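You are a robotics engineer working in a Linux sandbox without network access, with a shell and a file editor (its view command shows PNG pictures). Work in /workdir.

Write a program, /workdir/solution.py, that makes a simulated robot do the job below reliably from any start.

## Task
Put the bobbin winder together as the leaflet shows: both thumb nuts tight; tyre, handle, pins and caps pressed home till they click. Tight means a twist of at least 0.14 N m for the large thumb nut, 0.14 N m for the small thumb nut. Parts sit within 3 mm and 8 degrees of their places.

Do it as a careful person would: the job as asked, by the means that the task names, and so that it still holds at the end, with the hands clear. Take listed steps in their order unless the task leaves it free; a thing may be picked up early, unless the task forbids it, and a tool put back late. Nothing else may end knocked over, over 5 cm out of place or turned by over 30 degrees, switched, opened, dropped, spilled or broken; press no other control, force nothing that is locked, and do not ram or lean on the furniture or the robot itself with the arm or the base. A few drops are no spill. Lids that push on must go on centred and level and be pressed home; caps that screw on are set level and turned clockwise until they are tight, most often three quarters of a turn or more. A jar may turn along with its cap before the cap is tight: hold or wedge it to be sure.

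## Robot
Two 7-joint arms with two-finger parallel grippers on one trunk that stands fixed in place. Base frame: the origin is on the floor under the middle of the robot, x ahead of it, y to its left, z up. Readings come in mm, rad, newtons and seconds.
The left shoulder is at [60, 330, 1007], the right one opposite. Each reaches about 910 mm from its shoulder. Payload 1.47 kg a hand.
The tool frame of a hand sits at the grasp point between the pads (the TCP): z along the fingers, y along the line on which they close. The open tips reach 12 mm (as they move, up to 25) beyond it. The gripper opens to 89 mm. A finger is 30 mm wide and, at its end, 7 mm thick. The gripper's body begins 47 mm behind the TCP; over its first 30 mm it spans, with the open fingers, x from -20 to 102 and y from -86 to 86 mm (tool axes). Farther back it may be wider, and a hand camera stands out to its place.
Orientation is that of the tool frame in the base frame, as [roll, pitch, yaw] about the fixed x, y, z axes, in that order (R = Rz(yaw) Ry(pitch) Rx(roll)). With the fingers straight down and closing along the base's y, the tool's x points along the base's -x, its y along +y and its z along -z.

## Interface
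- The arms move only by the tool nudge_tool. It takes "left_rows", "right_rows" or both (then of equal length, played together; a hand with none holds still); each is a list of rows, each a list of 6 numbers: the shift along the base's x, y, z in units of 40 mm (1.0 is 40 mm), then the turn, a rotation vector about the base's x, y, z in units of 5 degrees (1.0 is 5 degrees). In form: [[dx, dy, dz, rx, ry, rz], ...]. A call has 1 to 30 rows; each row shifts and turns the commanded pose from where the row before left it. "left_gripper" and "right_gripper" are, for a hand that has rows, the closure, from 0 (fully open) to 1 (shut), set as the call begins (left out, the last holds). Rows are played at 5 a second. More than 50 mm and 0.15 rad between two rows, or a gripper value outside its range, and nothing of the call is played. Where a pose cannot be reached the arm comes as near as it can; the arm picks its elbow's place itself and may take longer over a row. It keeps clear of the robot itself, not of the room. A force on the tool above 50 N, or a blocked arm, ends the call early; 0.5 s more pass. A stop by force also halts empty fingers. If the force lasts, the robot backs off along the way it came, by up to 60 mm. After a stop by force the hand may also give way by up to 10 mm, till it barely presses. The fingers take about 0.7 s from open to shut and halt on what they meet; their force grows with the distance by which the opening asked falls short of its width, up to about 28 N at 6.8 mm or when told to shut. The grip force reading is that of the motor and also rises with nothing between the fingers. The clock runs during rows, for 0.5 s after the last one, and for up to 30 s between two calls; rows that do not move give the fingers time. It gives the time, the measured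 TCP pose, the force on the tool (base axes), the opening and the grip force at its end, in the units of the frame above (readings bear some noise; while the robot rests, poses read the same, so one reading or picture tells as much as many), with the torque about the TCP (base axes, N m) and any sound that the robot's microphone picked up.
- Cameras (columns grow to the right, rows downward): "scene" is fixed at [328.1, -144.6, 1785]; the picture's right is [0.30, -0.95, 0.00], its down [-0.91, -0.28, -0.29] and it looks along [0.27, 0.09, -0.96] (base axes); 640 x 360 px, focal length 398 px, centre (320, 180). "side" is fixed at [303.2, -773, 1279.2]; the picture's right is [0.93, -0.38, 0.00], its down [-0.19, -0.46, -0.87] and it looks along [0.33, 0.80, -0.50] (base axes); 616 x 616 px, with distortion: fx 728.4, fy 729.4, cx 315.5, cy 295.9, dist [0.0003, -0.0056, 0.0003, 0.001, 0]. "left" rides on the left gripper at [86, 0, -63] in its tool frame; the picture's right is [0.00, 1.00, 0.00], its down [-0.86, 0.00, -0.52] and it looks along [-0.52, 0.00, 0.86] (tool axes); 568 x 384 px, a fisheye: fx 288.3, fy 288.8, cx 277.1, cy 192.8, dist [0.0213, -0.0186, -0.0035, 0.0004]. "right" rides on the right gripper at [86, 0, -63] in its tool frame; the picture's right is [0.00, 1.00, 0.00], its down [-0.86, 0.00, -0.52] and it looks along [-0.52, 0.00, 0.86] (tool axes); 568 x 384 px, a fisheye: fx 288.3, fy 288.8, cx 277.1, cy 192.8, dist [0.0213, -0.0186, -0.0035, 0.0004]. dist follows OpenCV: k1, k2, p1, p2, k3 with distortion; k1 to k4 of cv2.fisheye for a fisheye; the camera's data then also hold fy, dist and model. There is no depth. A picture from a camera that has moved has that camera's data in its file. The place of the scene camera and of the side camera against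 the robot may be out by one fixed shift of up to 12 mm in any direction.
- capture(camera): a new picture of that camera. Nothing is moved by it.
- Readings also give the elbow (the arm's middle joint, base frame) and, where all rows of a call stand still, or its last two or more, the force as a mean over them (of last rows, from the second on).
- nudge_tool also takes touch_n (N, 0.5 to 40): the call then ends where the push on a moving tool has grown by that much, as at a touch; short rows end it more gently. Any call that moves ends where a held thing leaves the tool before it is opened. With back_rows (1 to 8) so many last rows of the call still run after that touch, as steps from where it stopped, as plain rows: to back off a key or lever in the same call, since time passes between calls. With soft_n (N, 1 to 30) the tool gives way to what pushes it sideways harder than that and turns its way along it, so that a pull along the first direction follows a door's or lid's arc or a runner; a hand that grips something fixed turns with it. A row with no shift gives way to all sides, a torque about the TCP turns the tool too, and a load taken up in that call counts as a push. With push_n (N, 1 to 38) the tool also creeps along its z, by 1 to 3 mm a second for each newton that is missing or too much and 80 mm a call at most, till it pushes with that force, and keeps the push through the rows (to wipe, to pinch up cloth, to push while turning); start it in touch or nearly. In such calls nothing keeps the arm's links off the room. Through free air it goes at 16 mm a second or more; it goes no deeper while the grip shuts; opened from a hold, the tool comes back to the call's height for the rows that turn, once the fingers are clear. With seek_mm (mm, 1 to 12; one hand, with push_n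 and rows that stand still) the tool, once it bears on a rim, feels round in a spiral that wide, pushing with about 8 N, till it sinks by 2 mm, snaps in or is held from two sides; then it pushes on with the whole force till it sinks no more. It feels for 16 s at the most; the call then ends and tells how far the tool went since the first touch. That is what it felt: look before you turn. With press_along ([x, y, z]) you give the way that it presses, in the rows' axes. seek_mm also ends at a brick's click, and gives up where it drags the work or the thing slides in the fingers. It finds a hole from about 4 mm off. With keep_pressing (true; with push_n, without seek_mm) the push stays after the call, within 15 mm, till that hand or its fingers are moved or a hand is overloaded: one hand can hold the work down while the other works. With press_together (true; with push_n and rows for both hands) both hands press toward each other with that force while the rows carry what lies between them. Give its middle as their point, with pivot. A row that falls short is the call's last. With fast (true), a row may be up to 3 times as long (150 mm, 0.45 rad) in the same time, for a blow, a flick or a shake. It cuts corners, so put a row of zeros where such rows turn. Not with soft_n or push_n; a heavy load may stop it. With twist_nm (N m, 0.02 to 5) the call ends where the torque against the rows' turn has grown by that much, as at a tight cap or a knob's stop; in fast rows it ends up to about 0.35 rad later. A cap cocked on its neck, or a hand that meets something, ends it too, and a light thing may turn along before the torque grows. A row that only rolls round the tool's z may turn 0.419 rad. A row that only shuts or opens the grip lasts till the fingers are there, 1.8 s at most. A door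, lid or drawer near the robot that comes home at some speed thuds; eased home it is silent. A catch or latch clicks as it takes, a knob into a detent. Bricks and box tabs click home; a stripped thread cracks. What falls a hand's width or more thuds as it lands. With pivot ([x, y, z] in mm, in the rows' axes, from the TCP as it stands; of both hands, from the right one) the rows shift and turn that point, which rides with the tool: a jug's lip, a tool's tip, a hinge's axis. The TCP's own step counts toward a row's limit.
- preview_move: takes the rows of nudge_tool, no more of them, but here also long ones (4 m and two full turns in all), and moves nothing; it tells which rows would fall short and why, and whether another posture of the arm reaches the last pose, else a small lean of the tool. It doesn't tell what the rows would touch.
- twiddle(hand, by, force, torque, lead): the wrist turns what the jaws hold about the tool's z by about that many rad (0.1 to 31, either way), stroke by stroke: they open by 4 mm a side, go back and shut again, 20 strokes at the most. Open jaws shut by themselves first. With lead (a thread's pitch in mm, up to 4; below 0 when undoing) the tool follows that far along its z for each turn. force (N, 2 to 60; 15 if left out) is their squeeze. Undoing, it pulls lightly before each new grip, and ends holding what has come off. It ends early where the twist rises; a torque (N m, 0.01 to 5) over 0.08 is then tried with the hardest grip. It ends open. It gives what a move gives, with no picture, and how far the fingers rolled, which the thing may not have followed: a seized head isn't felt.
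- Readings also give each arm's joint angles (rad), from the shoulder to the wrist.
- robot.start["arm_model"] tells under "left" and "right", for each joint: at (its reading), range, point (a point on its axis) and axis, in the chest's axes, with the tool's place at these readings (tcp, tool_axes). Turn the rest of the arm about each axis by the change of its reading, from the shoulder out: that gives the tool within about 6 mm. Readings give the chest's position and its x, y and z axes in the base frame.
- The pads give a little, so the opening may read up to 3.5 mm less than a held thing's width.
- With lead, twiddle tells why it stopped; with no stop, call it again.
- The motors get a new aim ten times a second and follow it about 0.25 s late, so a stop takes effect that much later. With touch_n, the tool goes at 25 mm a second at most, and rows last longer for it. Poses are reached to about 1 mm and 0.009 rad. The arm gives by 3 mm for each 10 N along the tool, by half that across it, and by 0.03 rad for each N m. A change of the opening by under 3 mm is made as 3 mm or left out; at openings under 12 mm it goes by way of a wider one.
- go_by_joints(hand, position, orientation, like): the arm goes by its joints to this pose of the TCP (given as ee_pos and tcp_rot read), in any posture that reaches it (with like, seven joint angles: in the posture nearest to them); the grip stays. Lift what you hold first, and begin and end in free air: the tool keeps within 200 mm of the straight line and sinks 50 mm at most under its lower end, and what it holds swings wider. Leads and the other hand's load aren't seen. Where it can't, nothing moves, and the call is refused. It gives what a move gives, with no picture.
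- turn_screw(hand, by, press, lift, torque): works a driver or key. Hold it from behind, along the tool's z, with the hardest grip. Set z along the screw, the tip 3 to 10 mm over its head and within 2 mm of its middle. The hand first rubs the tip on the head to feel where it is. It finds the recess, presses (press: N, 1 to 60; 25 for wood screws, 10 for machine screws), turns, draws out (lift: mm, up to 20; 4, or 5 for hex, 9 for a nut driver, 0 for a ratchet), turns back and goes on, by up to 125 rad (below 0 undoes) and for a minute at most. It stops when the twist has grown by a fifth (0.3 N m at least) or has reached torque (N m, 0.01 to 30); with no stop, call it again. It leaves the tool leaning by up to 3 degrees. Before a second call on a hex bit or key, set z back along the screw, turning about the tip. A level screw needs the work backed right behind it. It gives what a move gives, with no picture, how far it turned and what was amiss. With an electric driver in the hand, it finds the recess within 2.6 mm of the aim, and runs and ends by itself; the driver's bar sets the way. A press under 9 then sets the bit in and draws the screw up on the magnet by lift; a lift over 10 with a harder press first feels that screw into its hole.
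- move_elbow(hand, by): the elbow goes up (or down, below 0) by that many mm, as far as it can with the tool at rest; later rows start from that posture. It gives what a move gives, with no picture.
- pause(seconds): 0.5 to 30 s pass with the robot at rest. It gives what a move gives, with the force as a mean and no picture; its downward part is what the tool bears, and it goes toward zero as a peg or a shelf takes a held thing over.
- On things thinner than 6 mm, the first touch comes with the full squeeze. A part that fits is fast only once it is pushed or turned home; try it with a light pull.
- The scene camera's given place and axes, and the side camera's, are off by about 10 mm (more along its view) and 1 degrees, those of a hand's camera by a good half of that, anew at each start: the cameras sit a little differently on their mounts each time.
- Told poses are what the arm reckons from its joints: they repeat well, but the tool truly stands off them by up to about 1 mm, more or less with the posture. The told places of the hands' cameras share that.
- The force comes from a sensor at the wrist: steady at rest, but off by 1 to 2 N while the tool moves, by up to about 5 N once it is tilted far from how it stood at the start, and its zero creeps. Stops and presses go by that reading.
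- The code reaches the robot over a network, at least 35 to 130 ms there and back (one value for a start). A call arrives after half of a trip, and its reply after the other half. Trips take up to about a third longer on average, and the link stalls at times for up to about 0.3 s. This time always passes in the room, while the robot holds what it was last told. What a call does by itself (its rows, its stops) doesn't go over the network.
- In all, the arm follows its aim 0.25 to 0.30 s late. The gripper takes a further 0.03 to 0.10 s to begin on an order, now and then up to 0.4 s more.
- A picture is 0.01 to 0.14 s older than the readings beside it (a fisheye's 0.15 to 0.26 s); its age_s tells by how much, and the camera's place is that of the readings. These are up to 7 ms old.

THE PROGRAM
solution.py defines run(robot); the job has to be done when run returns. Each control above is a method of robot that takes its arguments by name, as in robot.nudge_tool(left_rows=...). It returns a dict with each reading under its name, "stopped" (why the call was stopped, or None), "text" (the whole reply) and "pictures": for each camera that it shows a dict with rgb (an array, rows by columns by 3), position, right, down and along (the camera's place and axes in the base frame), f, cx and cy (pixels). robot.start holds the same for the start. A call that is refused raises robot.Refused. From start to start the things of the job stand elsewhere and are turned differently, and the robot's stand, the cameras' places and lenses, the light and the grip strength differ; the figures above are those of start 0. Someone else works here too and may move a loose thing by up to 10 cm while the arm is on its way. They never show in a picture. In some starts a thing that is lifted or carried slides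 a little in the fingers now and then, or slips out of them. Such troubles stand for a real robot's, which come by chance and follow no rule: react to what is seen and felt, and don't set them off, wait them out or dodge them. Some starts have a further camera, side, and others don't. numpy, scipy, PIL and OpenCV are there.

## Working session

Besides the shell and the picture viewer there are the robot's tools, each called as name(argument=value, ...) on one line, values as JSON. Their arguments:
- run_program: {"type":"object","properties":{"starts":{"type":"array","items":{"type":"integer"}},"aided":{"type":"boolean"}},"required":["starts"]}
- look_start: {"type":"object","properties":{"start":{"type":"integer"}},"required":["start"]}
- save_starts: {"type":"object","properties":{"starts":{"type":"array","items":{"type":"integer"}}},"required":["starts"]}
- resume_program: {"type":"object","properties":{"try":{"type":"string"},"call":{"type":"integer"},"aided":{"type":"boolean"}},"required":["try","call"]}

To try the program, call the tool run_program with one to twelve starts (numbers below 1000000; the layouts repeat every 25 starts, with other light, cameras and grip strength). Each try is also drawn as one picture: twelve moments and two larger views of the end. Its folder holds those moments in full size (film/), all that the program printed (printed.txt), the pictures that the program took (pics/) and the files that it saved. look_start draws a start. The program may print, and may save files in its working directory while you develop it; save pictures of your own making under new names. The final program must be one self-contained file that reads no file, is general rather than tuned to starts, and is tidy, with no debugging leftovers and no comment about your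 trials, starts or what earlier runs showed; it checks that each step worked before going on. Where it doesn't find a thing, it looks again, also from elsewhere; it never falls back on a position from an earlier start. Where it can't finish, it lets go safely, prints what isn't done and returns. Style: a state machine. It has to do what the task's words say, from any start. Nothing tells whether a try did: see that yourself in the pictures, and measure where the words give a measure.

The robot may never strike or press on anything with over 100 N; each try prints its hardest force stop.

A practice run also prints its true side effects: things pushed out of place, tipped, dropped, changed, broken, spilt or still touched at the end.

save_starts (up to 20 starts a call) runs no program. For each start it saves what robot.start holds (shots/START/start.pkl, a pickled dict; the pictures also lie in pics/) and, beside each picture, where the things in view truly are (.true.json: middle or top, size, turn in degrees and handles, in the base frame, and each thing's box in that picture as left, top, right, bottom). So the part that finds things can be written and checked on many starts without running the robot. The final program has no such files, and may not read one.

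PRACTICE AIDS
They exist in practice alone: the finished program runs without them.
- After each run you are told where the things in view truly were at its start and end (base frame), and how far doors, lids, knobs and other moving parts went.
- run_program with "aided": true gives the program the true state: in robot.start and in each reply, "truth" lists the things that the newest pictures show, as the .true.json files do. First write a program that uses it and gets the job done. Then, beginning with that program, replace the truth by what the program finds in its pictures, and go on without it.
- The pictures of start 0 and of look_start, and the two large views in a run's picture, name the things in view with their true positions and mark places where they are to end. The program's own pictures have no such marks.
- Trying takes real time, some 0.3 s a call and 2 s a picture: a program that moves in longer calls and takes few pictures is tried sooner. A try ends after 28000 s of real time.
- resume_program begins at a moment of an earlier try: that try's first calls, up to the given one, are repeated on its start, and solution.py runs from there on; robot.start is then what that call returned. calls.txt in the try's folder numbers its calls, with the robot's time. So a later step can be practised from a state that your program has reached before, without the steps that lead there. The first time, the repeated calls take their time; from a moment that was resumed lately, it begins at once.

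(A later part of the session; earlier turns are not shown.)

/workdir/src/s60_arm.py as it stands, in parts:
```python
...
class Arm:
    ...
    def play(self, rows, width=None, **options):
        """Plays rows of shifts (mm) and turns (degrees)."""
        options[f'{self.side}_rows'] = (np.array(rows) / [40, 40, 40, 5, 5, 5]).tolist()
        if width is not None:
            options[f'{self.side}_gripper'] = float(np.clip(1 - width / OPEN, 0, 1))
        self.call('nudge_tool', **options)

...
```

```bash
cd /workdir; cat > solution.py <<'EOF'
import sys; sys.path.insert(0,'/workdir/dev')
from harness import play
def run(robot): play(robot)
EOF
cat src/s60_arm.py src/s25_parts.py; cat dev/log.py
```

```text
from s50_find import *
# ----------------------------------------------------------------------------
# One arm
# ----------------------------------------------------------------------------

CAMERA = np.array([86.0, 0.0, -63.0])
SIGHT = np.array([-0.517, 0.0, 0.856])
LINK_FLOOR = 85.0
STILL = np.zeros(6)


class Setback(Exception):
    """A move did not work out as planned."""


class Arm:
    """An arm with its latest readings, its camera, and the part that it holds (in the tool's frame)."""

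    def __init__(self, robot, side):
        self.robot, self.side = robot, side
        self.sign = 1 if side == 'left' else -1
        self.joints = Kinematics(robot.start['arm_model'][side], np.array(robot.start['chest position']))
        self.home = Pose(self.joints.shoulder + [340, self.sign * 150, 15], hand_frame(self.sign * 20, 0))
        self.mount = np.zeros(6)
        self.cast = np.zeros(2, np.float32)
        self.offset = np.zeros(3)   # from this arm's own reckoning to the room's
        self.held = None
        self.gripping = self.clicked = self.calibrated = False
        self.read(robot.start)

    def read(self, reply):
        def value(name):
            return np.array(reply[f'{self.side}_{name}'], float)

        self.pose = Pose(value('ee_pos') + self.offset, Rotation.from_euler('xyz', value('tcp_rot')).as_matrix())
        self.angles, self.force, self.torque = value('joint angles'), value('wrist_force'), value('torque')
        self.width = float(value('gripper_width'))
        self.stopped = reply.get('stopped')
        self.clicked |= bool(re.search('heard:.*(snap|click)', reply.get('text', '')))

    def call(self, control, **arguments):
        self.read(getattr(self.robot, control)(**arguments))
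        if self.held is not None and (self.width < 3 or 'left the tool' in str(self.stopped)):
            name, self.held = self.held.kind.name, None
            raise Setback(f'the {name} slipped out of the fingers')

    def play(self, rows, width=None, **options):
        """Plays rows of shifts (mm) and turns (degrees)."""
        options[f'{self.side}_rows'] = (np.array(rows) / [40, 40, 40, 5, 5, 5]).tolist()
        if width is not None:
            options[f'{self.side}_gripper'] = float(np.clip(1 - width / OPEN, 0, 1))
        self.call('nudge_tool', **options)

    def shift(self, by, rotvec=(0, 0, 0), pace=25.0, **options):
        count = int(np.clip(np.ceil(max(norm(by) / pace, norm(rotvec) / 8)), 1, 30))
        self.play([np.r_[by, rotvec] / count] * count, **options)

    def glide(self, pose, **options):
        """Goes to the pose in a straight line."""
        self.shift(pose.p - self.pose.p, rotvec_of(pose.rot @ self.pose.rot.T), **options)

    def orbit(self, pose, hub):
        """Goes to the pose so that the point which ends at the hub goes straight."""
        pivot = self.pose.rot @ pose.into(hub)
        self.shift(hub - self.pose.p - pivot, rotvec_of(pose.rot @ self.pose.rot.T), pivot=pivot.tolist())

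    def descend(self, pose, touch, slow=6.0):
        """Comes down to the pose, the last few millimetres slowly, and stops at a touch."""
        if self.pose.p[2] > pose.p[2] + slow + 1:
            self.glide(pose.shifted(UP * slow), pace=5, touch_n=touch + 2)
            if self.stopped:
                return
        self.glide(pose, pace=1.0, touch_n=touch)

    def bear_down(self, zero, most, floor, anchor=None):
        """Pushes down till a click, this force or this height, and eases off again.

        The outstretched arm yields by about a millimetre for each newton, and outward by a third of that. The tool
        gives way to side forces, so that the push stays straight, or else keeps near the anchor.
        """
        rot, way = self.pose.rot, np.zeros(6)
        inward = -level(self.joints.azimuth(self.pose.p))
        for count in range(30):
            force = self.force - zero
            if self.clicked or force[2] > most or self.pose.p[2] < floor:
                break
            down = 0 if norm(force[:2]) > 2.5 and count % 3 else min(most + 1 - force[2], 4 if force[2] > 1.5 else 2.5)
            move = 0.3 * force * [1, 1, 0] + down * (0.3 * inward * (force[2] > 1.5) - UP)
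            if anchor is not None and force[2] > 3:
                move += np.clip(0.8 * (anchor - self.pose.p), -2, 2) * [1, 1, 0]
            step = np.r_[move, 0.7 * rotvec_of(rot @ self.pose.rot.T)]
            self.shift(step[:3], step[3:], pace=2.5)
            if self.stopped:
                return
            way += step
        share = np.clip((self.force[2] - zero[2]) / max(-way[2], 1), 0, 1)
        if share * way[2] < -1.5:
            self.shift(-share * way[:3], -share * way[3:], pace=6)

    def rise(self, height, pace=12.0):
        """Goes straight up by this much."""
        self.glide_free(self.pose.shifted(UP * height), pace=pace)

    def glide_free(self, pose, **options):
        """Glides through what should be free air."""
        for _ in range(2):
            self.glide(pose, **options)
            if self.is_at(pose, 5) or self.stopped:
                break
        if not self.is_at(pose, 6):
            raise Setback(f'the {self.side} arm fell short: {self.stopped}')

    def swing(self, pose, angles):
        """Goes to the pose by the joints, and tells whether the robot found a way."""
        try:
            self.call('go_by_joints', hand=self.side, position=(pose.p - self.offset).tolist(), like=angles.tolist(),
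                      orientation=Rotation.from_matrix(pose.rot).as_euler('xyz').tolist())
        except self.robot.Refused:
            return False
        if self.stopped:
            raise Setback(f'the {self.side} arm was stopped on its way: {self.stopped}')
        return True

    def open_to(self, width):
        self.held, self.gripping = None, False
        if abs(self.width - width) > 1.5:
            self.play([STILL], width)

    def grip(self, width, name):
        """Shuts the jaws on something that should be this wide."""
        self.gripping = True
        self.play([STILL], 0)
        if not width - 5 < self.width < width + 2.5:
            raise Setback(f'the fingers did not get hold of the {name}')

    def rest(self):
        self.call('pause', seconds=0.5)

    def look(self):
        self.rest()
        picture = self.robot.capture(camera=self.side)['pictures'][self.side]
        picture = {**picture, 'position': picture['position'] + self.offset}
        return View(picture, self.pose, self.width, self.cast).correct(self.mount)

    def is_at(self, pose, within=3.0):
        return norm(pose.p - self.pose.p) < within and norm(rotvec_of(pose.rot @ self.pose.rot.T)) < within

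    def load(self):
        """The held part, in the room's frame."""
        return self.held.moved(self.pose)

    def cloud(self, width=None):
        """Points of the hand and of what it holds, in the tool's frame; also those at this other opening."""
        carried = [] if self.held is None else [self.held.points()[::15]]
        return np.concatenate([*hand_points(self.width), *carried, *([] if width is None else hand_points(width))])

    def posture(self, pose, room):
        return self.joints.posture(pose, room.table + LINK_FLOOR)

    def travel(self, pose, room, width=None):
        """Goes to a pose in free air: straight up if need be, across by the joints, and straight down.

        The jaws are set to the width once they are clear of everything.
        """
        relief, cloud = room.overview(), self.cloud(width)

        def gap(place):
            return relief.gap(place.out(cloud), 12)

        for lift in (0, 25, 50, 80, 120):
            start, end = (place.shifted(UP * (lift + max(30 - gap(place), 0))) for place in (self.pose, pose))
            if self._legs(start, self.angles, end, room, gap):
                self.climb(start, room)
                if gap(self.pose) > 5:
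                    if width is not None:
                        self.open_to(width)
                    legs = self._legs(self.pose, self.angles, end, room, gap, forced=lift > 0)
                    if legs and all(self.is_at(stop, 1.5) or self.swing(stop, angles) for stop, angles in legs):
                        break
        else:
            raise Setback(f'the {self.side} arm finds no free way')
        if not self.is_at(pose, 1.5):
            self.glide_free(pose)

    def climb(self, pose, room):
        """Goes up to the pose; by the joints if the straight way ends at a joint's stop."""
        if not self.is_at(pose):
            self.glide(pose)
        angles = self.posture(pose, room)[0]
        if not self.is_at(pose, 8) and angles is not None and np.abs(angles - self.angles).max() < 0.8:
            self.swing(pose, angles)

    def _legs(self, start, angles, end, room, gap, splits=2, forced=False):
        """Stops on a way by the joints that sags little and stays free, or None; `forced` asks for a stop on the way."""
        goal = self.posture(end, room)[0]
        if goal is None:
            return None
        shares = np.linspace(0, 1, 25)
        path = [self.joints.forward(angles + share * (goal - angles))[0] for share in shares]
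        path = [p.shifted((1 - share) * (start.p - path[0].p)) for p, share in zip(path, shares)]
        sag = min(start.p[2], end.p[2]) - min(p.p[2] for p in path)
        stray = max(norm(p.p - start.p - share * (end.p - start.p)) for p, share in zip(path, shares))
        if not forced and sag < 35 and stray < 150 and min(map(gap, path)) > min(20, gap(start) - 1):
            return [(end, goal)]
        if not splits:
            return None
        middle = Pose(np.r_[(start.p[:2] + end.p[:2] + 2 * path[12].p[:2]) / 4, max(start.p[2], end.p[2]) + 10],
                      path[12].rot)
        first = self._legs(start, angles, middle, room, gap, splits - 1)
        second = first and self._legs(middle, first[-1][1], end, room, gap, splits - 1)
        return second and first + second


def aimed(point, rot, distance, sight=SIGHT):
    """The tool's pose that has this point on a line of sight of its camera, by default in the picture's middle."""
    return Pose(point - rot @ (CAMERA + distance * sight), rot)
from s20_shape import *
# ----------------------------------------------------------------------------
# The kit
# ----------------------------------------------------------------------------


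class Colour(Enum):
    """The logarithms of red and of blue over green, against the black of the base, and how much they vary."""

    STEEL = (0.0, -0.02, 0.14)
    CREAM = (-0.02, -0.06, 0.12)
    DARK = (-0.05, 0.07, 0.19)
    BRASS = (0.22, -0.75, 0.25)
    RED = (0.98, -0.04, 0.28)
    ORANGE = (0.52, -0.29, 0.13)
    BEECH = (0.40, -0.34, 0.11)
    BOARD = (0.25, -0.26, 0.13)
    GREEN = (-0.73, -0.41, 0.25)
    BLUE = (-0.24, 0.61, 0.25)

    def likeness(self, hue):
        return np.exp(-0.5 * ((hue - np.float32(self.value[:2])) ** 2).sum(-1) / self.value[2] ** 2)


@dataclass(eq=False)
class Kind:
    """A kind of part: its shape, the stretch of its height that may be gripped, and its colours."""

    name: str
    shape: Shape
    band: tuple
    colours: tuple
    reversible: bool = False
    push_face: tuple = None     # height of the face that is pressed, and the opening of the jaws for it
    stem: float = 0.0           # width of a stem above that face, by which the jaws keep the part upright


def mirrored(half, height):
    """A profile whose upper half mirrors this lower half."""
    return Shape(half + [(r, height - z) for r, z in reversed(half)])


def rod(radius, height, chamfer):
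    return Shape([(0, 0), (radius, 0), (radius, height - chamfer), (radius - chamfer, height), (0, height)])


def tube(bore, radius, height):
    return mirrored([(bore, 0), (radius, 0)], height)


SPACER = Kind('spacer', tube(4.3, 9.9, 10), (0.7, 9.3), (Colour.BRASS,), True)
SPINDLE = Kind('bobbin spindle', Shape([(4.4, 0), (13, 0), (13, 2), (10, 2), (10, 19.7), (8.5, 21.2), (2.4, 21.2),
                                        (2.4, 42.2), (1.7, 43), (0, 43), (0, 17), (4.4, 17)]), (4, 19.7), (Colour.STEEL,))
TYRE = Kind('rubber tyre', mirrored([(10.1, 0), (13.8, 0), (15, 2.2)], 9), (2.2, 6.8), (Colour.ORANGE,), True, (9, 22))
WHEEL = Kind('drive wheel', Shape([(4.2, 0), (10, 0), (10, 1), (44, 1), (45, 2), (45, 11), (44, 12), (14.8, 12),
                                   (14.8, 24), (4.2, 24)]), (14, 24), (Colour.RED,))
LARGE_NUT = Kind('large thumb nut', Shape([(3.8, 0), (8, 0), (8, 4), (12.9, 4), (12.9, 14), (3.8, 14)]),
                 (4, 14), (Colour.STEEL,))
HANDLE = Kind('crank handle', Shape([(2.8, 0), (8, 0), (8, 13.5), (9, 26), (8, 33), (4, 36), (0, 36), (0, 15),
                                     (2.8, 15)]), (17, 31), (Colour.BEECH,), False, (36, 0))
DISC = Kind('tension disc', mirrored([(3.6, 0), (6, 0), (13, 1.3)], 5), (1.3, 3.7), (Colour.STEEL,), True)
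SPRING = Kind('tension spring', tube(4.7, 6.5, 12), (0, 12), (Colour.DARK,), True)
SMALL_NUT = Kind('small thumb nut', Shape([(3.1, 0), (7, 0), (7, 3.3), (10.8, 3.3), (10.8, 13), (3.1, 13)]),
                 (3.3, 13), (Colour.BRASS,))
SPOOL_PIN = Kind('spool pin', Shape([(0, 0), (1.8, 0), (2.5, 0.8), (2.5, 12), (11, 12), (11, 22), (2.5, 22),
                                     (2.5, 78), (1.7, 79), (0, 79)]), (12, 22), (Colour.STEEL,), False, (22, 14), 5)
GUIDE = Kind('thread guide', Shape([(0, 0), (1.5, 0), (2.2, 0.8), (2.2, 11.7), (7, 11.7), (7, 26.7), (2.8, 29.2),
                                    (2.8, 33.7), (4, 33.7), (7, 36.2), (4.8, 40.2), (7, 44.2), (4.5, 47.7),
                                    (0, 47.7)]), (11.7, 26.7), (Colour.BRASS, Colour.CREAM), False, (47.7, 0))
FELT = Kind('felt pad', tube(3.9, 16.8, 4), (0, 4), (Colour.GREEN,), True)
BOBBIN = Kind('brass bobbin', mirrored([(2.9, 0), (10, 0), (10, 0.8), (3.7, 0.8)], 12), (0, 12), (Colour.BRASS,), True)
SPOOL = Kind('cotton spool', mirrored([(3.4, 0), (14.1, 0), (14.1, 3.2), (13.1, 3.2)], 43), (28, 43),
             (Colour.CREAM, Colour.BRASS), True)
BOBBIN_CAP = Kind('bobbin cap', Shape([(2.6, 0), (8, 0), (8, 11.7), (5, 15), (0, 15), (0, 10), (2.6, 10)]),
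                  (0, 11.7), (Colour.BLUE,), False, (15, 0))
SPOOL_CAP = Kind('spool cap', Shape([(2.6, 0), (13.1, 0), (13.1, 10.4), (0, 10.4), (0, 8), (2.6, 8)]),
                 (0, 10.4), (Colour.CREAM,), False, (10.4, 0))

CRANK_PIN = rod(2.5, 14, 0.7)
CRANK_RADIUS = 33.0
WHEEL_FACE = 12.0

# What stands on the base, in the frame of its top.
WHEEL_POST, SPINDLE_POST, TENSION_POST = (0.0, -60.0), (0.1, 0.6), (-32.0, 58.0)
GUIDE_SOCKET, SPOOL_SOCKET = (40.0, 40.0), (30.0, 92.0)
CRANK_HEADING = -90.0
CRANK_POST = tuple(WHEEL_POST + CRANK_RADIUS * level(CRANK_HEADING)[:2])
FIXTURES = {
    WHEEL_POST: rod(4, 47.2, 1.2),
    SPINDLE_POST: rod(4, 25.6, 1.2),
    TENSION_POST: Shape([(0, 0), (8.8, 0), (8.8, 10), (3, 10), (3, 42.4), (2.1, 43.4), (0, 43.4)]),
    GUIDE_SOCKET: Shape([(2.6, 0), (7, 0), (7, 11.6), (6.4, 12.2), (2.6, 12.2)]),
    SPOOL_SOCKET: Shape([(3.1, 0), (9, 0), (9, 11.5), (8.4, 12.1), (3.1, 12.1)]),
}


class Finish(Enum):
    REST = auto()
    CLICK = auto()
    SCREW = auto()


@dataclass(eq=False)
class Step:
    """Where a part goes: the heights of its foot over the base as it first meets its place, and when it is home."""

    kind: Kind
    post: tuple
    entry: float
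    seat: float
    finish: Finish = Finish.REST
    pitch: float = 0.0


LEAFLET = (
    Step(SPACER, SPINDLE_POST, 25.6, 0),
    Step(SPACER, WHEEL_POST, 47.2, 0),
    Step(SPINDLE, SPINDLE_POST, 25.6, 10),
    Step(TYRE, SPINDLE_POST, 31.2, 12.3, Finish.CLICK),
    Step(WHEEL, WHEEL_POST, 47.2, 10),
    Step(LARGE_NUT, WHEEL_POST, 47.2, 34, Finish.SCREW, 1.25),
    Step(HANDLE, CRANK_POST, 36, 22, Finish.CLICK),
    Step(DISC, TENSION_POST, 43.4, 10),
    Step(DISC, TENSION_POST, 43.4, 15),
    Step(SPRING, TENSION_POST, 43.4, 20),
    Step(SMALL_NUT, TENSION_POST, 43.4, 32, Finish.SCREW, 1.0),
    Step(SPOOL_PIN, SPOOL_SOCKET, 12.1, 0, Finish.CLICK),
    Step(GUIDE, GUIDE_SOCKET, 12.2, 0.5, Finish.CLICK),
    Step(FELT, SPOOL_SOCKET, 79, 22),
    Step(BOBBIN, SPINDLE_POST, 53, 31.2),
    Step(SPOOL, SPOOL_SOCKET, 79, 26),
    Step(BOBBIN_CAP, SPINDLE_POST, 53, 43.2, Finish.CLICK),
    Step(SPOOL_CAP, SPOOL_SOCKET, 79, 69, Finish.CLICK),
)
KINDS = tuple(dict.fromkeys(step.kind for step in LEAFLET))  #DEV
import sys,glob,re
# usage: log.py RUN[:start] from to [level]
r=sys.argv[1].split(':'); f=glob.glob('/workdir/runs/%03d_start%s/out.txt'%(int(r[0]),r[1] if len(r)>1 else '*'))[0]
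a,b=(int(sys.argv[2]),int(sys.argv[3])) if len(sys.argv)>3 else (0,99999); lv=int(sys.argv[4]) if len(sys.argv)>4 else 1
n=0
for l in open(f):
    l=re.sub(r"stops so far: \d+ ?","",l).rstrip()
    if re.fullmatch(r"    #\d+ (pause|go_by_joints)",l): continue
    m=re.search(r'#(\d+)',l)
    if m: n=int(m.group(1))
    if not a<=n<=b: continue
    if l.startswith('    #'):
        F=re.search(r'F \[(.*?)\]',l); F=[abs(float(x)) for x in F.group(1).split()] if F else [9]
        if lv==0 and 'heard' not in l and 'left the' not in l: continue
        if lv==1 and max(F)<3.5 and 'heard' not in l and 'stopped' not in l: continue
    if lv==0 and (l.startswith(('   find','   base','   twist','PLAN','PICK','FIT','VERIFY'))): continue
    l=re.sub(r' +',' ',l).replace("{'touch_n': ","t").replace("{'twist_nm': ","tw").replace('}','').replace('[ ','[').replace(' ]',']')
    l=re.sub(r'stopped in row \d+ \(\w+ hand\): ','',l); l=re.sub(r'(\.\d\d)\d+',r'\1',l); l=re.sub(r' cpu=\d+','',l)
    print(l[:170])
```

```bash
cd /workdir; cat src/s70_plan.py
```

```text
from s60_arm import *
# ----------------------------------------------------------------------------
# Choosing a grip
# ----------------------------------------------------------------------------

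LEANS = np.r_[0:61:5, 70:151:10]
DEPTHS = (-2.5, -1.5, -0.5, 0.5, 1.5, 2.25, 3, 3.75, 4.5, 6, 8, 11)
SPIN_STEP = 7.5
SPIN_ROTS = spin(np.radians(np.arange(0, 360, SPIN_STEP)), 2)
HOVER = 45.0
PRESS_START = 4.0
TIP_GAP = 0.6


@dataclass(eq=False)
class Grip:
    """The tool's pose in a part's own frame, with the jaws closing across the part's axis."""

    lean: float
    tool: Pose
    width: float
    cost: float = 0.0
    gaps: tuple = ((4.0, 0.0), (2.5, 1.0))  # room beside each open jaw, and what it costs to have so little


def covered(ends):
    """The length and the middle of what lies on the pad of a stretch (two points, across the pad and from its tip)."""
    low, high = 0.0, 1.0
    for a, b, least, most in zip(ends[0], ends[1], (3 - PAD_HALF, 0.5), (PAD_HALF - 3, PAD_LENGTH - 8)):
        first, second = sorted((bound - a) / (b - a + 1e-9) for bound in (least, most))
        low, high = max(low, first), min(high, second)
    return max(high - low, 0) * norm(ends[1] - ends[0]), ends[0] + (low + high) / 2 * (ends[1] - ends[0])


@cache
def grips_of(kind):
    """The ways in which the pads can lie on this kind of part; the dearest ones pinch it short of its middle."""
    shape, grips = kind.shape, []
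    band = np.array(kind.band) - shape.height / 2
    radius = np.hypot(*shape.skin[:, :2].T)
    width = 2 * radius[(shape.skin[:, 2] > band[0] + 0.05) & (shape.skin[:, 2] < band[1] - 0.05)].max()
    proud = shape.skin[np.abs(shape.skin[:, 1]) > width / 2 + 0.4][::3]
    tip = tip_reach(width)
    for lean, aside, depth in itertools.product(np.unique(np.r_[LEANS, -LEANS]), range(-16, 17, 4), DEPTHS):
        rot = hand_frame(0, lean)
        tool = Pose(UP * band.mean() - rot @ [aside, 0, tip - depth], rot)
        others = tool.into(proud)
        if np.any((np.abs(others[:, 0]) < PAD_HALF + 1.5) & (others[:, 2] < tip + 1.5)):
            continue
        for short, cost in ((0.0, 0.0), (0.16 * width, 4.0))[:1 + (60 <= abs(lean) <= 130)]:
            ends = tool.into(band[:, None] * UP - short * np.sign(lean) * level(0))
            hold, middle = covered(np.c_[ends[:, 0], tip - ends[:, 2]])
            if hold >= min(2.0, 0.7 * np.ptp(band)):
                cost += 4 * max(1 - hold / min(np.ptp(band), 12), 0) ** 2 + (middle[0] / 16) ** 2 + (middle[0] / 11) ** 4
                grips.append(Grip(lean, tool, width, cost + 4 * np.exp(-middle[1] / 2.0)))
                break
    return grips


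@cache
def presses_of(kind):
    """Poses with the lower edge of the finger tips a little above the middle of the face that takes the push."""
    height, width = kind.push_face
    point = UP * (height - kind.shape.height / 2 + PRESS_START)
    frames = [(lean, hand_frame(0, lean)) for lean in range(-40, 41, 5)]
    return [Grip(lean, Pose(point - rot @ [-PAD_HALF * np.sign(lean), 0, tip_reach(width)], rot), width,
                 gaps=((0.0, 0.0),)) for lean, rot in frames]


@dataclass(eq=False)
class Stance:
    """A pose of the tool at a body, how wide the jaws may open there, and how far round the body it may be turned."""

    arm: Arm
    body: Body
    grip: Grip
    pose: Pose
    opening: float
    cost: float
    sweep: float = 0.0


class Stances:
    """All ways to set an arm's hand round any of some bodies: a row for each grip, a column for each body and spin.

    `costs` begins as an estimate that is never too high; `settle` brings an entry nearer to its true cost.
    """

    TIP_KEYS = np.array([[x, y, 0] for x in (-PAD_HALF, 0, PAD_HALF) for y in (0, 9.5)])
    HAND_KEYS = np.r_[box_corners((101,), (-20, 20), (-71,)), box_corners((-26,), (-52, 0, 52), (-47,)), [[-59, 0, -84]]]

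    def __init__(self, arm, room, relief, bodies, grips, extras):
        self.arm, self.room, self.relief, self.bodies, self.grips = arm, room, relief, bodies, grips
        self.frames = np.concatenate([np.array([*across(body.axis), body.axis]).T @ SPIN_ROTS for body in bodies])
        self.centres = np.repeat([body.centre for body in bodies], len(SPIN_ROTS), 0)
        self.grip_costs = np.array([grip.cost for grip in grips])
        self.leans = np.array([grip.lean for grip in grips])
        self.costs = np.full((len(grips), len(self.frames)), np.inf, np.float32)
        for lean in np.unique(self.leans):
            self._estimate(np.flatnonzero(self.leans == lean))
        self.costs += extras
        self.reached, self.settled, self.own = set(), {}, {}

    def _estimate(self, rows):
        """Costs for some grips of one lean, from the tool's tilt, the arm's stretch and a few points of the hand."""
        grip, joints = self.grips[rows[0]], self.arm.joints
        rots = self.frames @ grip.tool.rot
        cols = np.flatnonzero((rots[:, 2, 2] < -cosd(62)) & (np.abs(rots[:, 2, 1]) < 0.6)
                              & (joints.stretch(self.centres + self.frames @ grip.tool.p, rots) < joints.SPAN + 25))
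        rots = rots[cols]
        places = self.centres[cols] + np.einsum('cij,gj->gci', self.frames[cols], [self.grips[row].tool.p for row in rows])
        stretch = np.maximum(*(joints.stretch(places + UP * up, rots) for up in (0, HOVER)))
        keys = self.TIP_KEYS + [0, grip.width / 2, tip_reach(grip.width)]
        keys = np.r_[keys, keys * [1, -1, 1], self.HAND_KEYS] @ rots.transpose(0, 2, 1)
        free = self.relief.gap(places.astype(np.float32)[:, :, None] + keys.astype(np.float32), 1) > TIP_GAP
        costs = (np.degrees(np.arccos(np.minimum(-rots[:, 2, 2], 1))) / 35) ** 2 + (rots[:, 2, 1] / 0.25) ** 2
        costs = costs + (np.maximum(stretch - joints.SPAN + 25, 0) / 18) ** 2
        self.costs[np.ix_(rows, cols)] = np.where(free & (stretch < joints.SPAN), costs, np.inf)

    def settle(self, row, col):
        grip, body = self.grips[row], self.bodies[col // len(SPIN_ROTS)]
        pose = Pose(self.centres[col], self.frames[col]) @ grip.tool
        if (grip.lean, col) not in self.reached:
            self.reached.add((grip.lean, col))
            strain = max(self.arm.posture(pose.shifted(UP * up), self.room)[1] for up in (0, HOVER + 20))
            self.costs[self.leans == grip.lean, col] += 0.4 * strain
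        else:
            opening, cost = self._fit_hand(pose, grip, body)
            self.costs[row, col] += cost
            self.settled[row, col] = Stance(self.arm, body, grip, pose, opening, float(self.costs[row, col]))

    def best(self, row, limit=np.inf):
        """The cheapest stance with this grip, or None."""
        while self.costs[row].min() < limit:
            col = int(self.costs[row].argmin())
            if (row, col) in self.settled:
                return self.settled[row, col]
            self.settle(row, col)
        return None

    def best_sweep(self, steps):
        """The cheapest stance from which the hand can turn clockwise by so many steps, or None."""
        spans = (np.arange(len(SPIN_ROTS))[:, None] - np.arange(steps + 1)) % len(SPIN_ROTS)
        totals = self.costs[:, spans].max(2) + self.grip_costs[:, None]
        while np.isfinite(totals.min()):
            row, start = np.unravel_index(totals.argmin(), totals.shape)
            cols = spans[start]
            open_cols = [col for col in cols if (row, col) not in self.settled]
            if not open_cols:
                opening = min(self.settled[row, col].opening for col in cols)
                return replace(self.settled[row, start], opening=opening, cost=totals[row, start], sweep=steps * SPIN_STEP)
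            self.settle(row, max(open_cols, key=lambda col: self.costs[row, col]))
            totals[row] = self.costs[row, spans].max(1) + self.grip_costs[row]
        return None

    def _fit_hand(self, pose, grip, body):
        """The best opening for coming straight down round the body, and a cost for how tight that is."""
        if body not in self.own:
            self.own[body] = Relief(body.centre, 150, 0).add_points(body.points())
        own, relief = self.own[body], self.relief
        shut = pose.out(hand_points(grip.width)[0])
        for gap, cost in grip.gaps:
            fingers, rest = (pose.out(points) for points in hand_points(grip.width + 2 * gap))
            swept = np.r_[fingers, shut]
            if (relief.gap(swept, 1) > TIP_GAP and relief.gap(rest, 6) > 4
                    and own.gap(fingers, 1) > 0.5 and own.gap(rest, 3) > 2):
                cost += 1.5 * (relief.gap(swept, 2) < TIP_GAP) + 0.8 * (relief.gap(swept, 4) < TIP_GAP)
                cost += 0.4 * (relief.gap(swept, 1) < 1.4) + 1.0 * (relief.gap(rest, 12) < 9)
                return grip.width + 2 * gap, cost
        return grip.width, np.inf


@dataclass(eq=False)
class Carry:
    """A plan to take a body and set it down elsewhere, with the same grip."""

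    take: Stance
    put: Stance
    cost: float


def best_carry(takes, puts, limit):
    """A grip that serves at both ends and costs little, or None; the longer the search, the less choosy it gets."""
    bounds = takes.grip_costs + takes.costs.min(1) + (puts.costs.min(1) if puts else 0)
    best = None
    for count, row in enumerate(np.argsort(bounds)):
        if bounds[row] + 0.015 * count >= limit:
            break
        spare = limit - takes.grip_costs[row]
        take = takes.best(row, spare - (puts.costs[row].min() if puts else 0))
        put = take and (puts.best(row, spare - take.cost) if puts else replace(take, cost=0))
        if put:
            limit = takes.grip_costs[row] + take.cost + put.cost
            best = Carry(take, put, limit)
    return best


def cheapest(plans):
    return min((plan for plan in plans if plan), key=lambda plan: plan.cost, default=None)


# ----------------------------------------------------------------------------
# Planning the moves
# ----------------------------------------------------------------------------


def layings(kind, spot, tilts, step=30):
    """The part on this spot, at these tilts and in all headings."""
    axes = [level(yaw) * sind(tilt) + UP * cosd(tilt)
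            for tilt in tilts for yaw in range(0, 360 if 0 < tilt < 180 else 1, step)]
    return [Body(kind.shape, spot + UP * kind.shape.depth(axis), axis, kind) for axis in axes]


def standings(kind, spot):
    """Poses on this spot from which the part comes to stand when it is let go, each with a cost."""
    bodies = layings(kind, spot, [0, min(0.55 * kind.shape.tipping, 35)], 45)
    return {body: 0.0 if body is bodies[0] else 3.0 for body in bodies}


class Planner:
    """Plans for one body in the room as it is now. After setbacks some noise in the costs makes it try other ways."""

    FAIR, WORST = 8.0, 24.0     # costs of a carry
    AIM = unit([-0.36, 0.0, 0.93])

    def __init__(self, arms, room, body, setbacks=0):
        self.arms, self.room, self.body = arms, room, body
        random = np.random.default_rng(setbacks)
        self.noise = lambda *size: random.uniform(0, min(0.8 * setbacks, 2.5), size)

    def stances(self, options, grips=None, without=()):
        """For each arm, the stances round any of these bodies (a dict that gives a cost for each)."""
        bodies, grips = list(options), grips or grips_of(self.body.kind)
        relief = self.room.relief(bodies[0].centre, without=[self.body, *without])
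        extras = np.repeat(list(options.values()), len(SPIN_ROTS))
        extras = extras + self.noise(len(extras)) + self.noise(len(grips), 1)
        return [Stances(arm, self.room, relief, bodies, grips, extras) for arm in self.arms]

    def takes(self, body, without=()):
        both_ways = body.kind.reversible and body.axis[2] < 0.5
        return self.stances(dict.fromkeys([body, replace(body, axis=-body.axis)][:1 + both_ways], 0), without=without)

    def carry(self, takes, puts, limit=WORST):
        best = None
        for take, put in sorted(zip(takes, puts), key=lambda pair: pair[0].costs.min()):
            best = best_carry(take, put, best.cost if best else limit) or best
        return best

    def grasp_cost(self, without=()):
        """What it costs just to get hold of the body."""
        plan = self.carry(self.takes(self.body, without), [None] * len(self.arms))
        return plan.cost if plan else self.WORST

    def free_spots(self):
        """Level places on the table or on a board with room all round, the handiest first."""
        room = self.room
        relief = room.relief(room.base.p - [100, 0, 0], np.array([200, 450]), [self.body])
        grid = ground_grid(*zip(relief.corner, relief.corner + relief.heights.shape), 0, 1)
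        grid[..., 2] = relief.heights
        rough = cv2.morphologyEx(relief.heights, cv2.MORPH_GRADIENT, disc_kernel(1)) > 0.5
        rough |= (relief.heights > room.table + BOARD_THICK + 0.5) | (grid[..., 0] < room.front + 25)
        spare = ndimage.distance_transform_edt(np.pad(~rough, 1))[1:-1, 1:-1] - self.body.shape.size
        costs = np.maximum(35 - spare, 0) / 8 + np.abs(grid[..., 0] - room.front - 100) / 60
        costs += np.abs(grid[..., 1] - room.base.p[1]) / 250
        costs[spare < 6] = np.inf
        for _ in range(3):
            if np.isfinite(costs.min()):
                spot = grid[np.unravel_index(costs.argmin(), costs.shape)]
                costs[np.linalg.norm(grid - spot, axis=2) < 90] = np.inf
                yield spot

    def first_carry(self, goal):
        """The carry to the goal, or else to a place on the table from which the part gets there better; or None.

        A part that can stand is stood up first, since only then its axis is known well enough.
        """
        body, takes = self.body, self.takes(self.body)
        if not self.carry(takes, [None] * len(takes)):
            return None
        stand_up = body.shape.rests[0] == 0 and angle(body.axis, UP) > 4
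        puts = None if stand_up else self.stances({goal: 0})
        direct = puts and self.carry(takes, puts, self.FAIR)
        if direct:
            return direct
        for spot in self.free_spots():
            aims = self.stances(standings(body.kind, spot)) if stand_up else puts
            direct = self.carry(takes, aims)
            if direct and direct.cost < self.FAIR + 2 * stand_up:
                return direct
            plan = self._by_way_of(spot, takes, aims, direct.cost - 2 if direct else self.WORST) or direct
            if plan:
                return plan
        return self.carry(takes, self.stances({goal: 0})) or self.aside()

    def _by_way_of(self, spot, takes, aims, limit):
        """The first of two carries that lead to the aims by way of the spot, each cheaper than the limit."""
        stops = layings(self.body.kind, spot, [tilt for tilt in self.body.shape.rests if tilt < 135])
        onward = {stop: self.carry(self.takes(stop), aims, min(limit, 14)) for stop in stops}
        least = min((plan.cost for plan in onward.values() if plan), default=None)
        if least is None:
            return None
        stops = {stop: plan.cost - least for stop, plan in onward.items() if plan and plan.cost < least + 2.5}
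        return self.carry(takes, self.stances(stops), limit)

    def restings(self, spot):
        """All poses in which the part may be left on this spot; the nearer to upright, the cheaper."""
        return {body: angle(body.axis, UP) / 25 for body in layings(self.body.kind, spot, self.body.shape.rests, 45)}

    def aside(self):
        """A carry that only takes the part to a free spot, or None."""
        takes = self.takes(self.body)
        plans = (self.carry(takes, self.stances(self.restings(spot)), self.WORST + 8) for spot in self.free_spots())
        return next(filter(None, plans), None)

    def put_down(self, arm):
        """A stance that sets the body, as the arm holds it, on a free spot; or None."""
        held = arm.held
        grips = [Grip(0, Pose(held.centre, np.array([*across(held.axis), held.axis]).T).inverse(), arm.width)]
        plans = (self.stances(self.restings(spot), grips)[self.arms.index(arm)].best(0) for spot in self.free_spots())
        return next(filter(None, plans), None)

    def _coaxial(self):
        return [other for other in self.room.mounted() if norm((other.centre - self.body.centre)[:2]) < 2]

    def press(self):
        """A stance for pressing on the body with the finger tips, or None."""
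        options = self.stances({self.body: 0}, presses_of(self.body.kind), self._coaxial())
        return cheapest(stances.best(row) for stances in options for row in range(len(stances.grips)))

    def sweep(self, wanted):
        """A stance from which the body can be turned clockwise, as far as wanted if that can be; or None."""
        above = [other for other in self._coaxial() if other.centre[2] > self.body.centre[2]]
        grips = [grip for grip in grips_of(self.body.kind) if abs(grip.lean) <= 35 and grip.cost < 3]
        options, steps = self.stances({self.body: 0}, grips, above), int(np.ceil(wanted / SPIN_STEP))
        plans = [stances.best_sweep(count) for stances in options for count in {min(steps, n) for n in (14, 10, 6, 3)}]
        return cheapest(plan and replace(plan, cost=plan.cost - plan.sweep / 15) for plan in plans)

    def viewpoints(self, arm):
        """Two poses from which the arm's camera sees the body closely, aslant, and from different sides."""
        body, room = self.body, self.room
        relief, others = room.relief(body.centre), room.relief(body.centre, without=[body, *self._coaxial()])
        cloud, options = np.concatenate(hand_points(0))[::3], []
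        for aside, lean, roll in itertools.product(range(-60, 61, 30), (5, 20, 35, 50), range(-140, 141, 70)):
            rot = hand_frame(arm.joints.azimuth(body.centre) + aside, lean, roll)
            pose, sight = aimed(body.centre, rot, 135 + 0.7 * body.shape.size, self.AIM), rot @ self.AIM
            lift = max(18 - relief.gap(pose.out(cloud), 8), 0)
            pose = pose.shifted(-sight * lift / max(abs(sight[2]), 0.3))
            if lift < 60 and relief.gap(pose.out(cloud), 8) > 12:
                hidden = others.gap(body.centre - sight * np.arange(body.shape.radius + 4, 120.0)[:, None], 3) < 0
                cost = 0.4 * arm.posture(pose, room)[1] + ((angle(sight, -UP) - 40) / 14) ** 2 + lift / 15 + 3 * hidden
                options.append((cost + abs(roll) / 140 + self.noise(), pose, sight))
        options = [option for option in options if np.isfinite(option[0])]
        pairs = [(a[0] + b[0] + (max(60 - angle(a[2], b[2]), 0) / 12) ** 2, a[1], b[1])
                 for a, b in itertools.combinations(options, 2)]
        return list(min(pairs, key=lambda pair: pair[0])[1:]) if pairs else []
```

run_program(starts=[0,1,2,3])

```text
start 0: the program ran to its end; ended at 2002 s after 1431 calls; force stops 0; side effects: none; picture: runs/024_start0/film.png
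truly, at the start (base frame, mm): brass spacer middle [837.0, -165.0, 745.0], turned 104.0 degrees; brass spacer middle [639.0, -25.0, 745.0], turned 78.0 degrees; bobbin spindle middle [713.0, -350.0, 761.0], turned -34.0 degrees; brass bobbin middle [832.0, -23.0, 746.0], turned -97.0 degrees; drive wheel middle [619.0, -377.0, 753.0], turned -7.0 degrees; tension disc middle [607.0, 302.0, 758.0], turned -94.0 degrees; tension disc middle [611.0, 362.0, 758.0], turned -94.0 degrees; tension spring middle [532.0, 410.0, 746.0], turned -57.0 degrees; felt pad middle [683.0, 312.0, 758.0], turned -94.0 degrees; cotton spool middle [782.0, 376.0, 769.0], turned -94.0 degrees; rubber tyre middle [728.0, -62.0, 751.0], turned 151.0 degrees; bobbin cap middle [672.0, -160.0, 755.0], turned -90.0 degrees; large thumb nut middle [566.0, -35.0, 747.0], turned -174.0 degrees; crank handle middle [590.0, 64.0, 749.0], turned 62.0 degrees; small thumb nut middle [723.0, 452.0, 754.0], turned -116.0 degrees; spool pin middle [751.0, 336.0, 756.0], turned 168.0 degrees
truly, at the end (base frame, mm): brass spacer middle [737.0, 90.0, 761.0], turned 123.0 degrees; brass spacer middle [737.0, 30.0, 761.0], turned -14.0 degrees; bobbin spindle middle [737.0, 91.0, 787.0], turned -13.0 degrees; brass bobbin middle [832.0, -23.0, 746.0], turned -97.0 degrees; drive wheel middle [737.0, 30.0, 779.0], turned -92.0 degrees; tension disc middle [705.0, 148.0, 773.0], turned 42.0 degrees; tension disc middle [705.0, 148.0, 768.0], turned -87.0 degrees; tension spring middle [705.0, 148.0, 782.0], turned -178.0 degrees; felt pad middle [682.0, 312.0, 758.0], turned -94.0 degrees; cotton spool middle [781.0, 376.0, 769.0], turned -94.0 degrees; rubber tyre middle [737.0, 91.0, 773.0], turned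 -127.0 degrees; bobbin cap middle [672.0, -160.0, 755.0], turned -90.0 degrees; large thumb nut middle [737.0, 30.0, 798.0], turned -3.0 degrees; crank handle middle [736.0, -3.0, 796.0], turned 112.0 degrees; small thumb nut middle [609.0, 91.0, 746.0], turned 23.0 degrees; spool pin middle [748.0, 330.0, 756.0], turned -117.0 degrees

start 1: the program ran to its end; ended at 2463 s after 1801 calls; force stops 0; side effects: none; picture: runs/024_start1/film.png
truly, at the start (base frame, mm): brass spacer middle [760.0, -270.0, 753.0], turned 30.0 degrees; brass spacer middle [775.0, -224.0, 753.0], turned 119.0 degrees; bobbin spindle middle [589.0, 28.0, 761.0], turned 120.0 degrees; brass bobbin middle [624.0, -390.0, 754.0], turned -103.0 degrees; drive wheel middle [759.0, -408.0, 761.0], turned -166.0 degrees; tension disc middle [607.0, 179.0, 758.0], turned -92.0 degrees; tension disc middle [608.0, 239.0, 758.0], turned -92.0 degrees; tension spring middle [688.0, 337.0, 754.0], turned -14.0 degrees; felt pad middle [682.0, 192.0, 758.0], turned -91.0 degrees; cotton spool middle [779.0, 259.0, 769.0], turned -92.0 degrees; rubber tyre middle [627.0, -98.0, 744.0], turned 155.0 degrees; bobbin cap middle [668.0, -270.0, 755.0], turned -88.0 degrees; large thumb nut middle [570.0, -235.0, 755.0], turned 62.0 degrees; crank handle middle [811.0, -182.0, 756.0], turned -12.0 degrees; small thumb nut middle [736.0, 429.0, 746.0], turned 125.0 degrees; spool pin middle [728.0, 171.0, 756.0], turned 59.0 degrees
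truly, at the end (base frame, mm): brass spacer middle [737.0, -9.0, 761.0], turned 43.0 degrees; brass spacer middle [737.0, -70.0, 761.0], turned 131.0 degrees; bobbin spindle middle [737.0, -9.0, 787.0], turned -146.0 degrees; brass bobbin middle [737.0, -9.0, 793.0], turned -73.0 degrees; drive wheel middle [737.0, -69.0, 779.0], turned -87.0 degrees; tension disc middle [705.0, 48.0, 773.0], turned 35.0 degrees; tension disc middle [705.0, 48.0, 768.0], turned -90.0 degrees; tension spring middle [705.0, 49.0, 782.0], turned -179.0 degrees; felt pad middle [766.0, 82.0, 780.0], turned -58.0 degrees; cotton spool middle [767.0, 82.0, 803.0], turned -107.0 degrees; rubber tyre middle [737.0, -9.0, 773.0], turned 143.0 degrees; bobbin cap middle [737.0, -9.0, 808.0], turned -118.0 degrees; large thumb nut middle [737.0, -70.0, 798.0], turned -178.0 degrees; crank handle middle [739.0, -102.0, 796.0], turned -121.0 degrees; small thumb nut middle [705.0, 48.0, 794.0], turned 81.0 degrees; spool pin middle [767.0, 82.0, 795.0], turned 120.0 degrees

start 2: the program ran to its end; ended at 2202 s after 1561 calls; force stops 0; side effects: none; picture: runs/024_start2/film.png
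truly, at the start (base frame, mm): brass spacer middle [640.0, -291.0, 753.0], turned -76.0 degrees; brass spacer middle [563.0, 43.0, 745.0], turned -168.0 degrees; bobbin spindle middle [587.0, -441.0, 749.0], turned 12.0 degrees; brass bobbin middle [532.0, -241.0, 746.0], turned 19.0 degrees; drive wheel middle [806.0, -366.0, 761.0], turned 86.0 degrees; tension disc middle [604.0, 189.0, 758.0], turned -91.0 degrees; tension disc middle [605.0, 249.0, 758.0], turned -91.0 degrees; tension spring middle [662.0, 471.0, 746.0], turned 168.0 degrees; felt pad middle [679.0, 203.0, 758.0], turned -91.0 degrees; cotton spool middle [775.0, 273.0, 769.0], turned -91.0 degrees; rubber tyre middle [682.0, -439.0, 744.0], turned -17.0 degrees; bobbin cap middle [672.0, -260.0, 755.0], turned -90.0 degrees; large thumb nut middle [720.0, -249.0, 755.0], turned 149.0 degrees; crank handle middle [816.0, 11.0, 748.0], turned 89.0 degrees; small thumb nut middle [768.0, 221.0, 754.0], turned 33.0 degrees; spool pin middle [529.0, 270.0, 748.0], turned -133.0 degrees
truly, at the end (base frame, mm): brass spacer middle [737.0, -70.0, 761.0], turned -51.0 degrees; brass spacer middle [736.0, -10.0, 761.0], turned -77.0 degrees; bobbin spindle middle [736.0, -10.0, 787.0], turned 103.0 degrees; brass bobbin middle [736.0, -10.0, 793.0], turned 41.0 degrees; drive wheel middle [737.0, -70.0, 779.0], turned -91.0 degrees; tension disc middle [704.0, 48.0, 768.0], turned -83.0 degrees; tension disc middle [705.0, 47.0, 773.0], turned -120.0 degrees; tension spring middle [705.0, 47.0, 782.0], turned 122.0 degrees; felt pad middle [767.0, 82.0, 780.0], turned 172.0 degrees; cotton spool middle [767.0, 83.0, 803.0], turned -113.0 degrees; rubber tyre middle [736.0, -10.0, 773.0],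 turned 14.0 degrees; bobbin cap middle [736.0, -10.0, 808.0], turned -98.0 degrees; large thumb nut middle [737.0, -70.0, 798.0], turned 62.0 degrees; crank handle middle [736.0, -103.0, 796.0], turned 65.0 degrees; small thumb nut middle [705.0, 48.0, 794.0], turned -167.0 degrees; spool pin middle [767.0, 82.0, 795.0], turned 113.0 degrees

start 3: the program ran to its end; ended at 1976 s after 1381 calls; force stops 0; side effects: none; picture: runs/024_start3/film.png
truly, at the start (base frame, mm): brass spacer middle [613.0, -12.0, 745.0], turned 63.0 degrees; brass spacer middle [830.0, 112.0, 745.0], turned 41.0 degrees; bobbin spindle middle [623.0, 108.0, 761.0], turned -121.0 degrees; brass bobbin middle [595.0, -350.0, 746.0], turned 106.0 degrees; drive wheel middle [720.0, -304.0, 761.0], turned -159.0 degrees; tension disc middle [597.0, 289.0, 758.0], turned -88.0 degrees; tension disc middle [596.0, 349.0, 758.0], turned -88.0 degrees; tension spring middle [747.0, 322.0, 754.0], turned 114.0 degrees; felt pad middle [672.0, 306.0, 758.0], turned -88.0 degrees; cotton spool middle [765.0, 379.0, 769.0], turned -88.0 degrees; rubber tyre middle [522.0, -288.0, 744.0], turned -13.0 degrees; bobbin cap middle [672.0, -160.0, 755.0], turned -90.0 degrees; large thumb nut middle [679.0, -394.0, 747.0], turned -112.0 degrees; crank handle middle [609.0, 60.0, 748.0], turned -99.0 degrees; small thumb nut middle [634.0, 544.0, 746.0], turned -7.0 degrees; spool pin middle [781.0, 250.0, 751.0], turned -29.0 degrees
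truly, at the end (base frame, mm): brass spacer middle [737.0, 30.0, 761.0], turned -164.0 degrees; brass spacer middle [737.0, 91.0, 761.0], turned 25.0 degrees; bobbin spindle middle [736.0, 91.0, 787.0], turned -169.0 degrees; brass bobbin middle [736.0, 91.0, 793.0], turned 136.0 degrees; drive wheel middle [737.0, 31.0, 779.0], turned -90.0 degrees; tension disc middle [705.0, 148.0, 768.0], turned 159.0 degrees; tension disc middle [705.0, 148.0, 773.0], turned 37.0 degrees; tension spring middle [705.0, 148.0, 782.0], turned 171.0 degrees; felt pad middle [766.0, 182.0, 780.0], turned -57.0 degrees; cotton spool middle [766.0, 182.0, 803.0], turned -111.0 degrees; rubber tyre middle [736.0, 91.0, 773.0], turned 13.0 degrees; bobbin cap middle [736.0, 91.0, 808.0], turned -74.0 degrees; large thumb nut middle [737.0, 30.0, 798.0], turned 44.0 degrees; crank handle middle [737.0, -2.0, 796.0], turned -175.0 degrees; small thumb nut middle [705.0, 148.0, 794.0], turned -69.0 degrees; spool pin middle [766.0, 182.0, 795.0], turned 83.0 degrees
```

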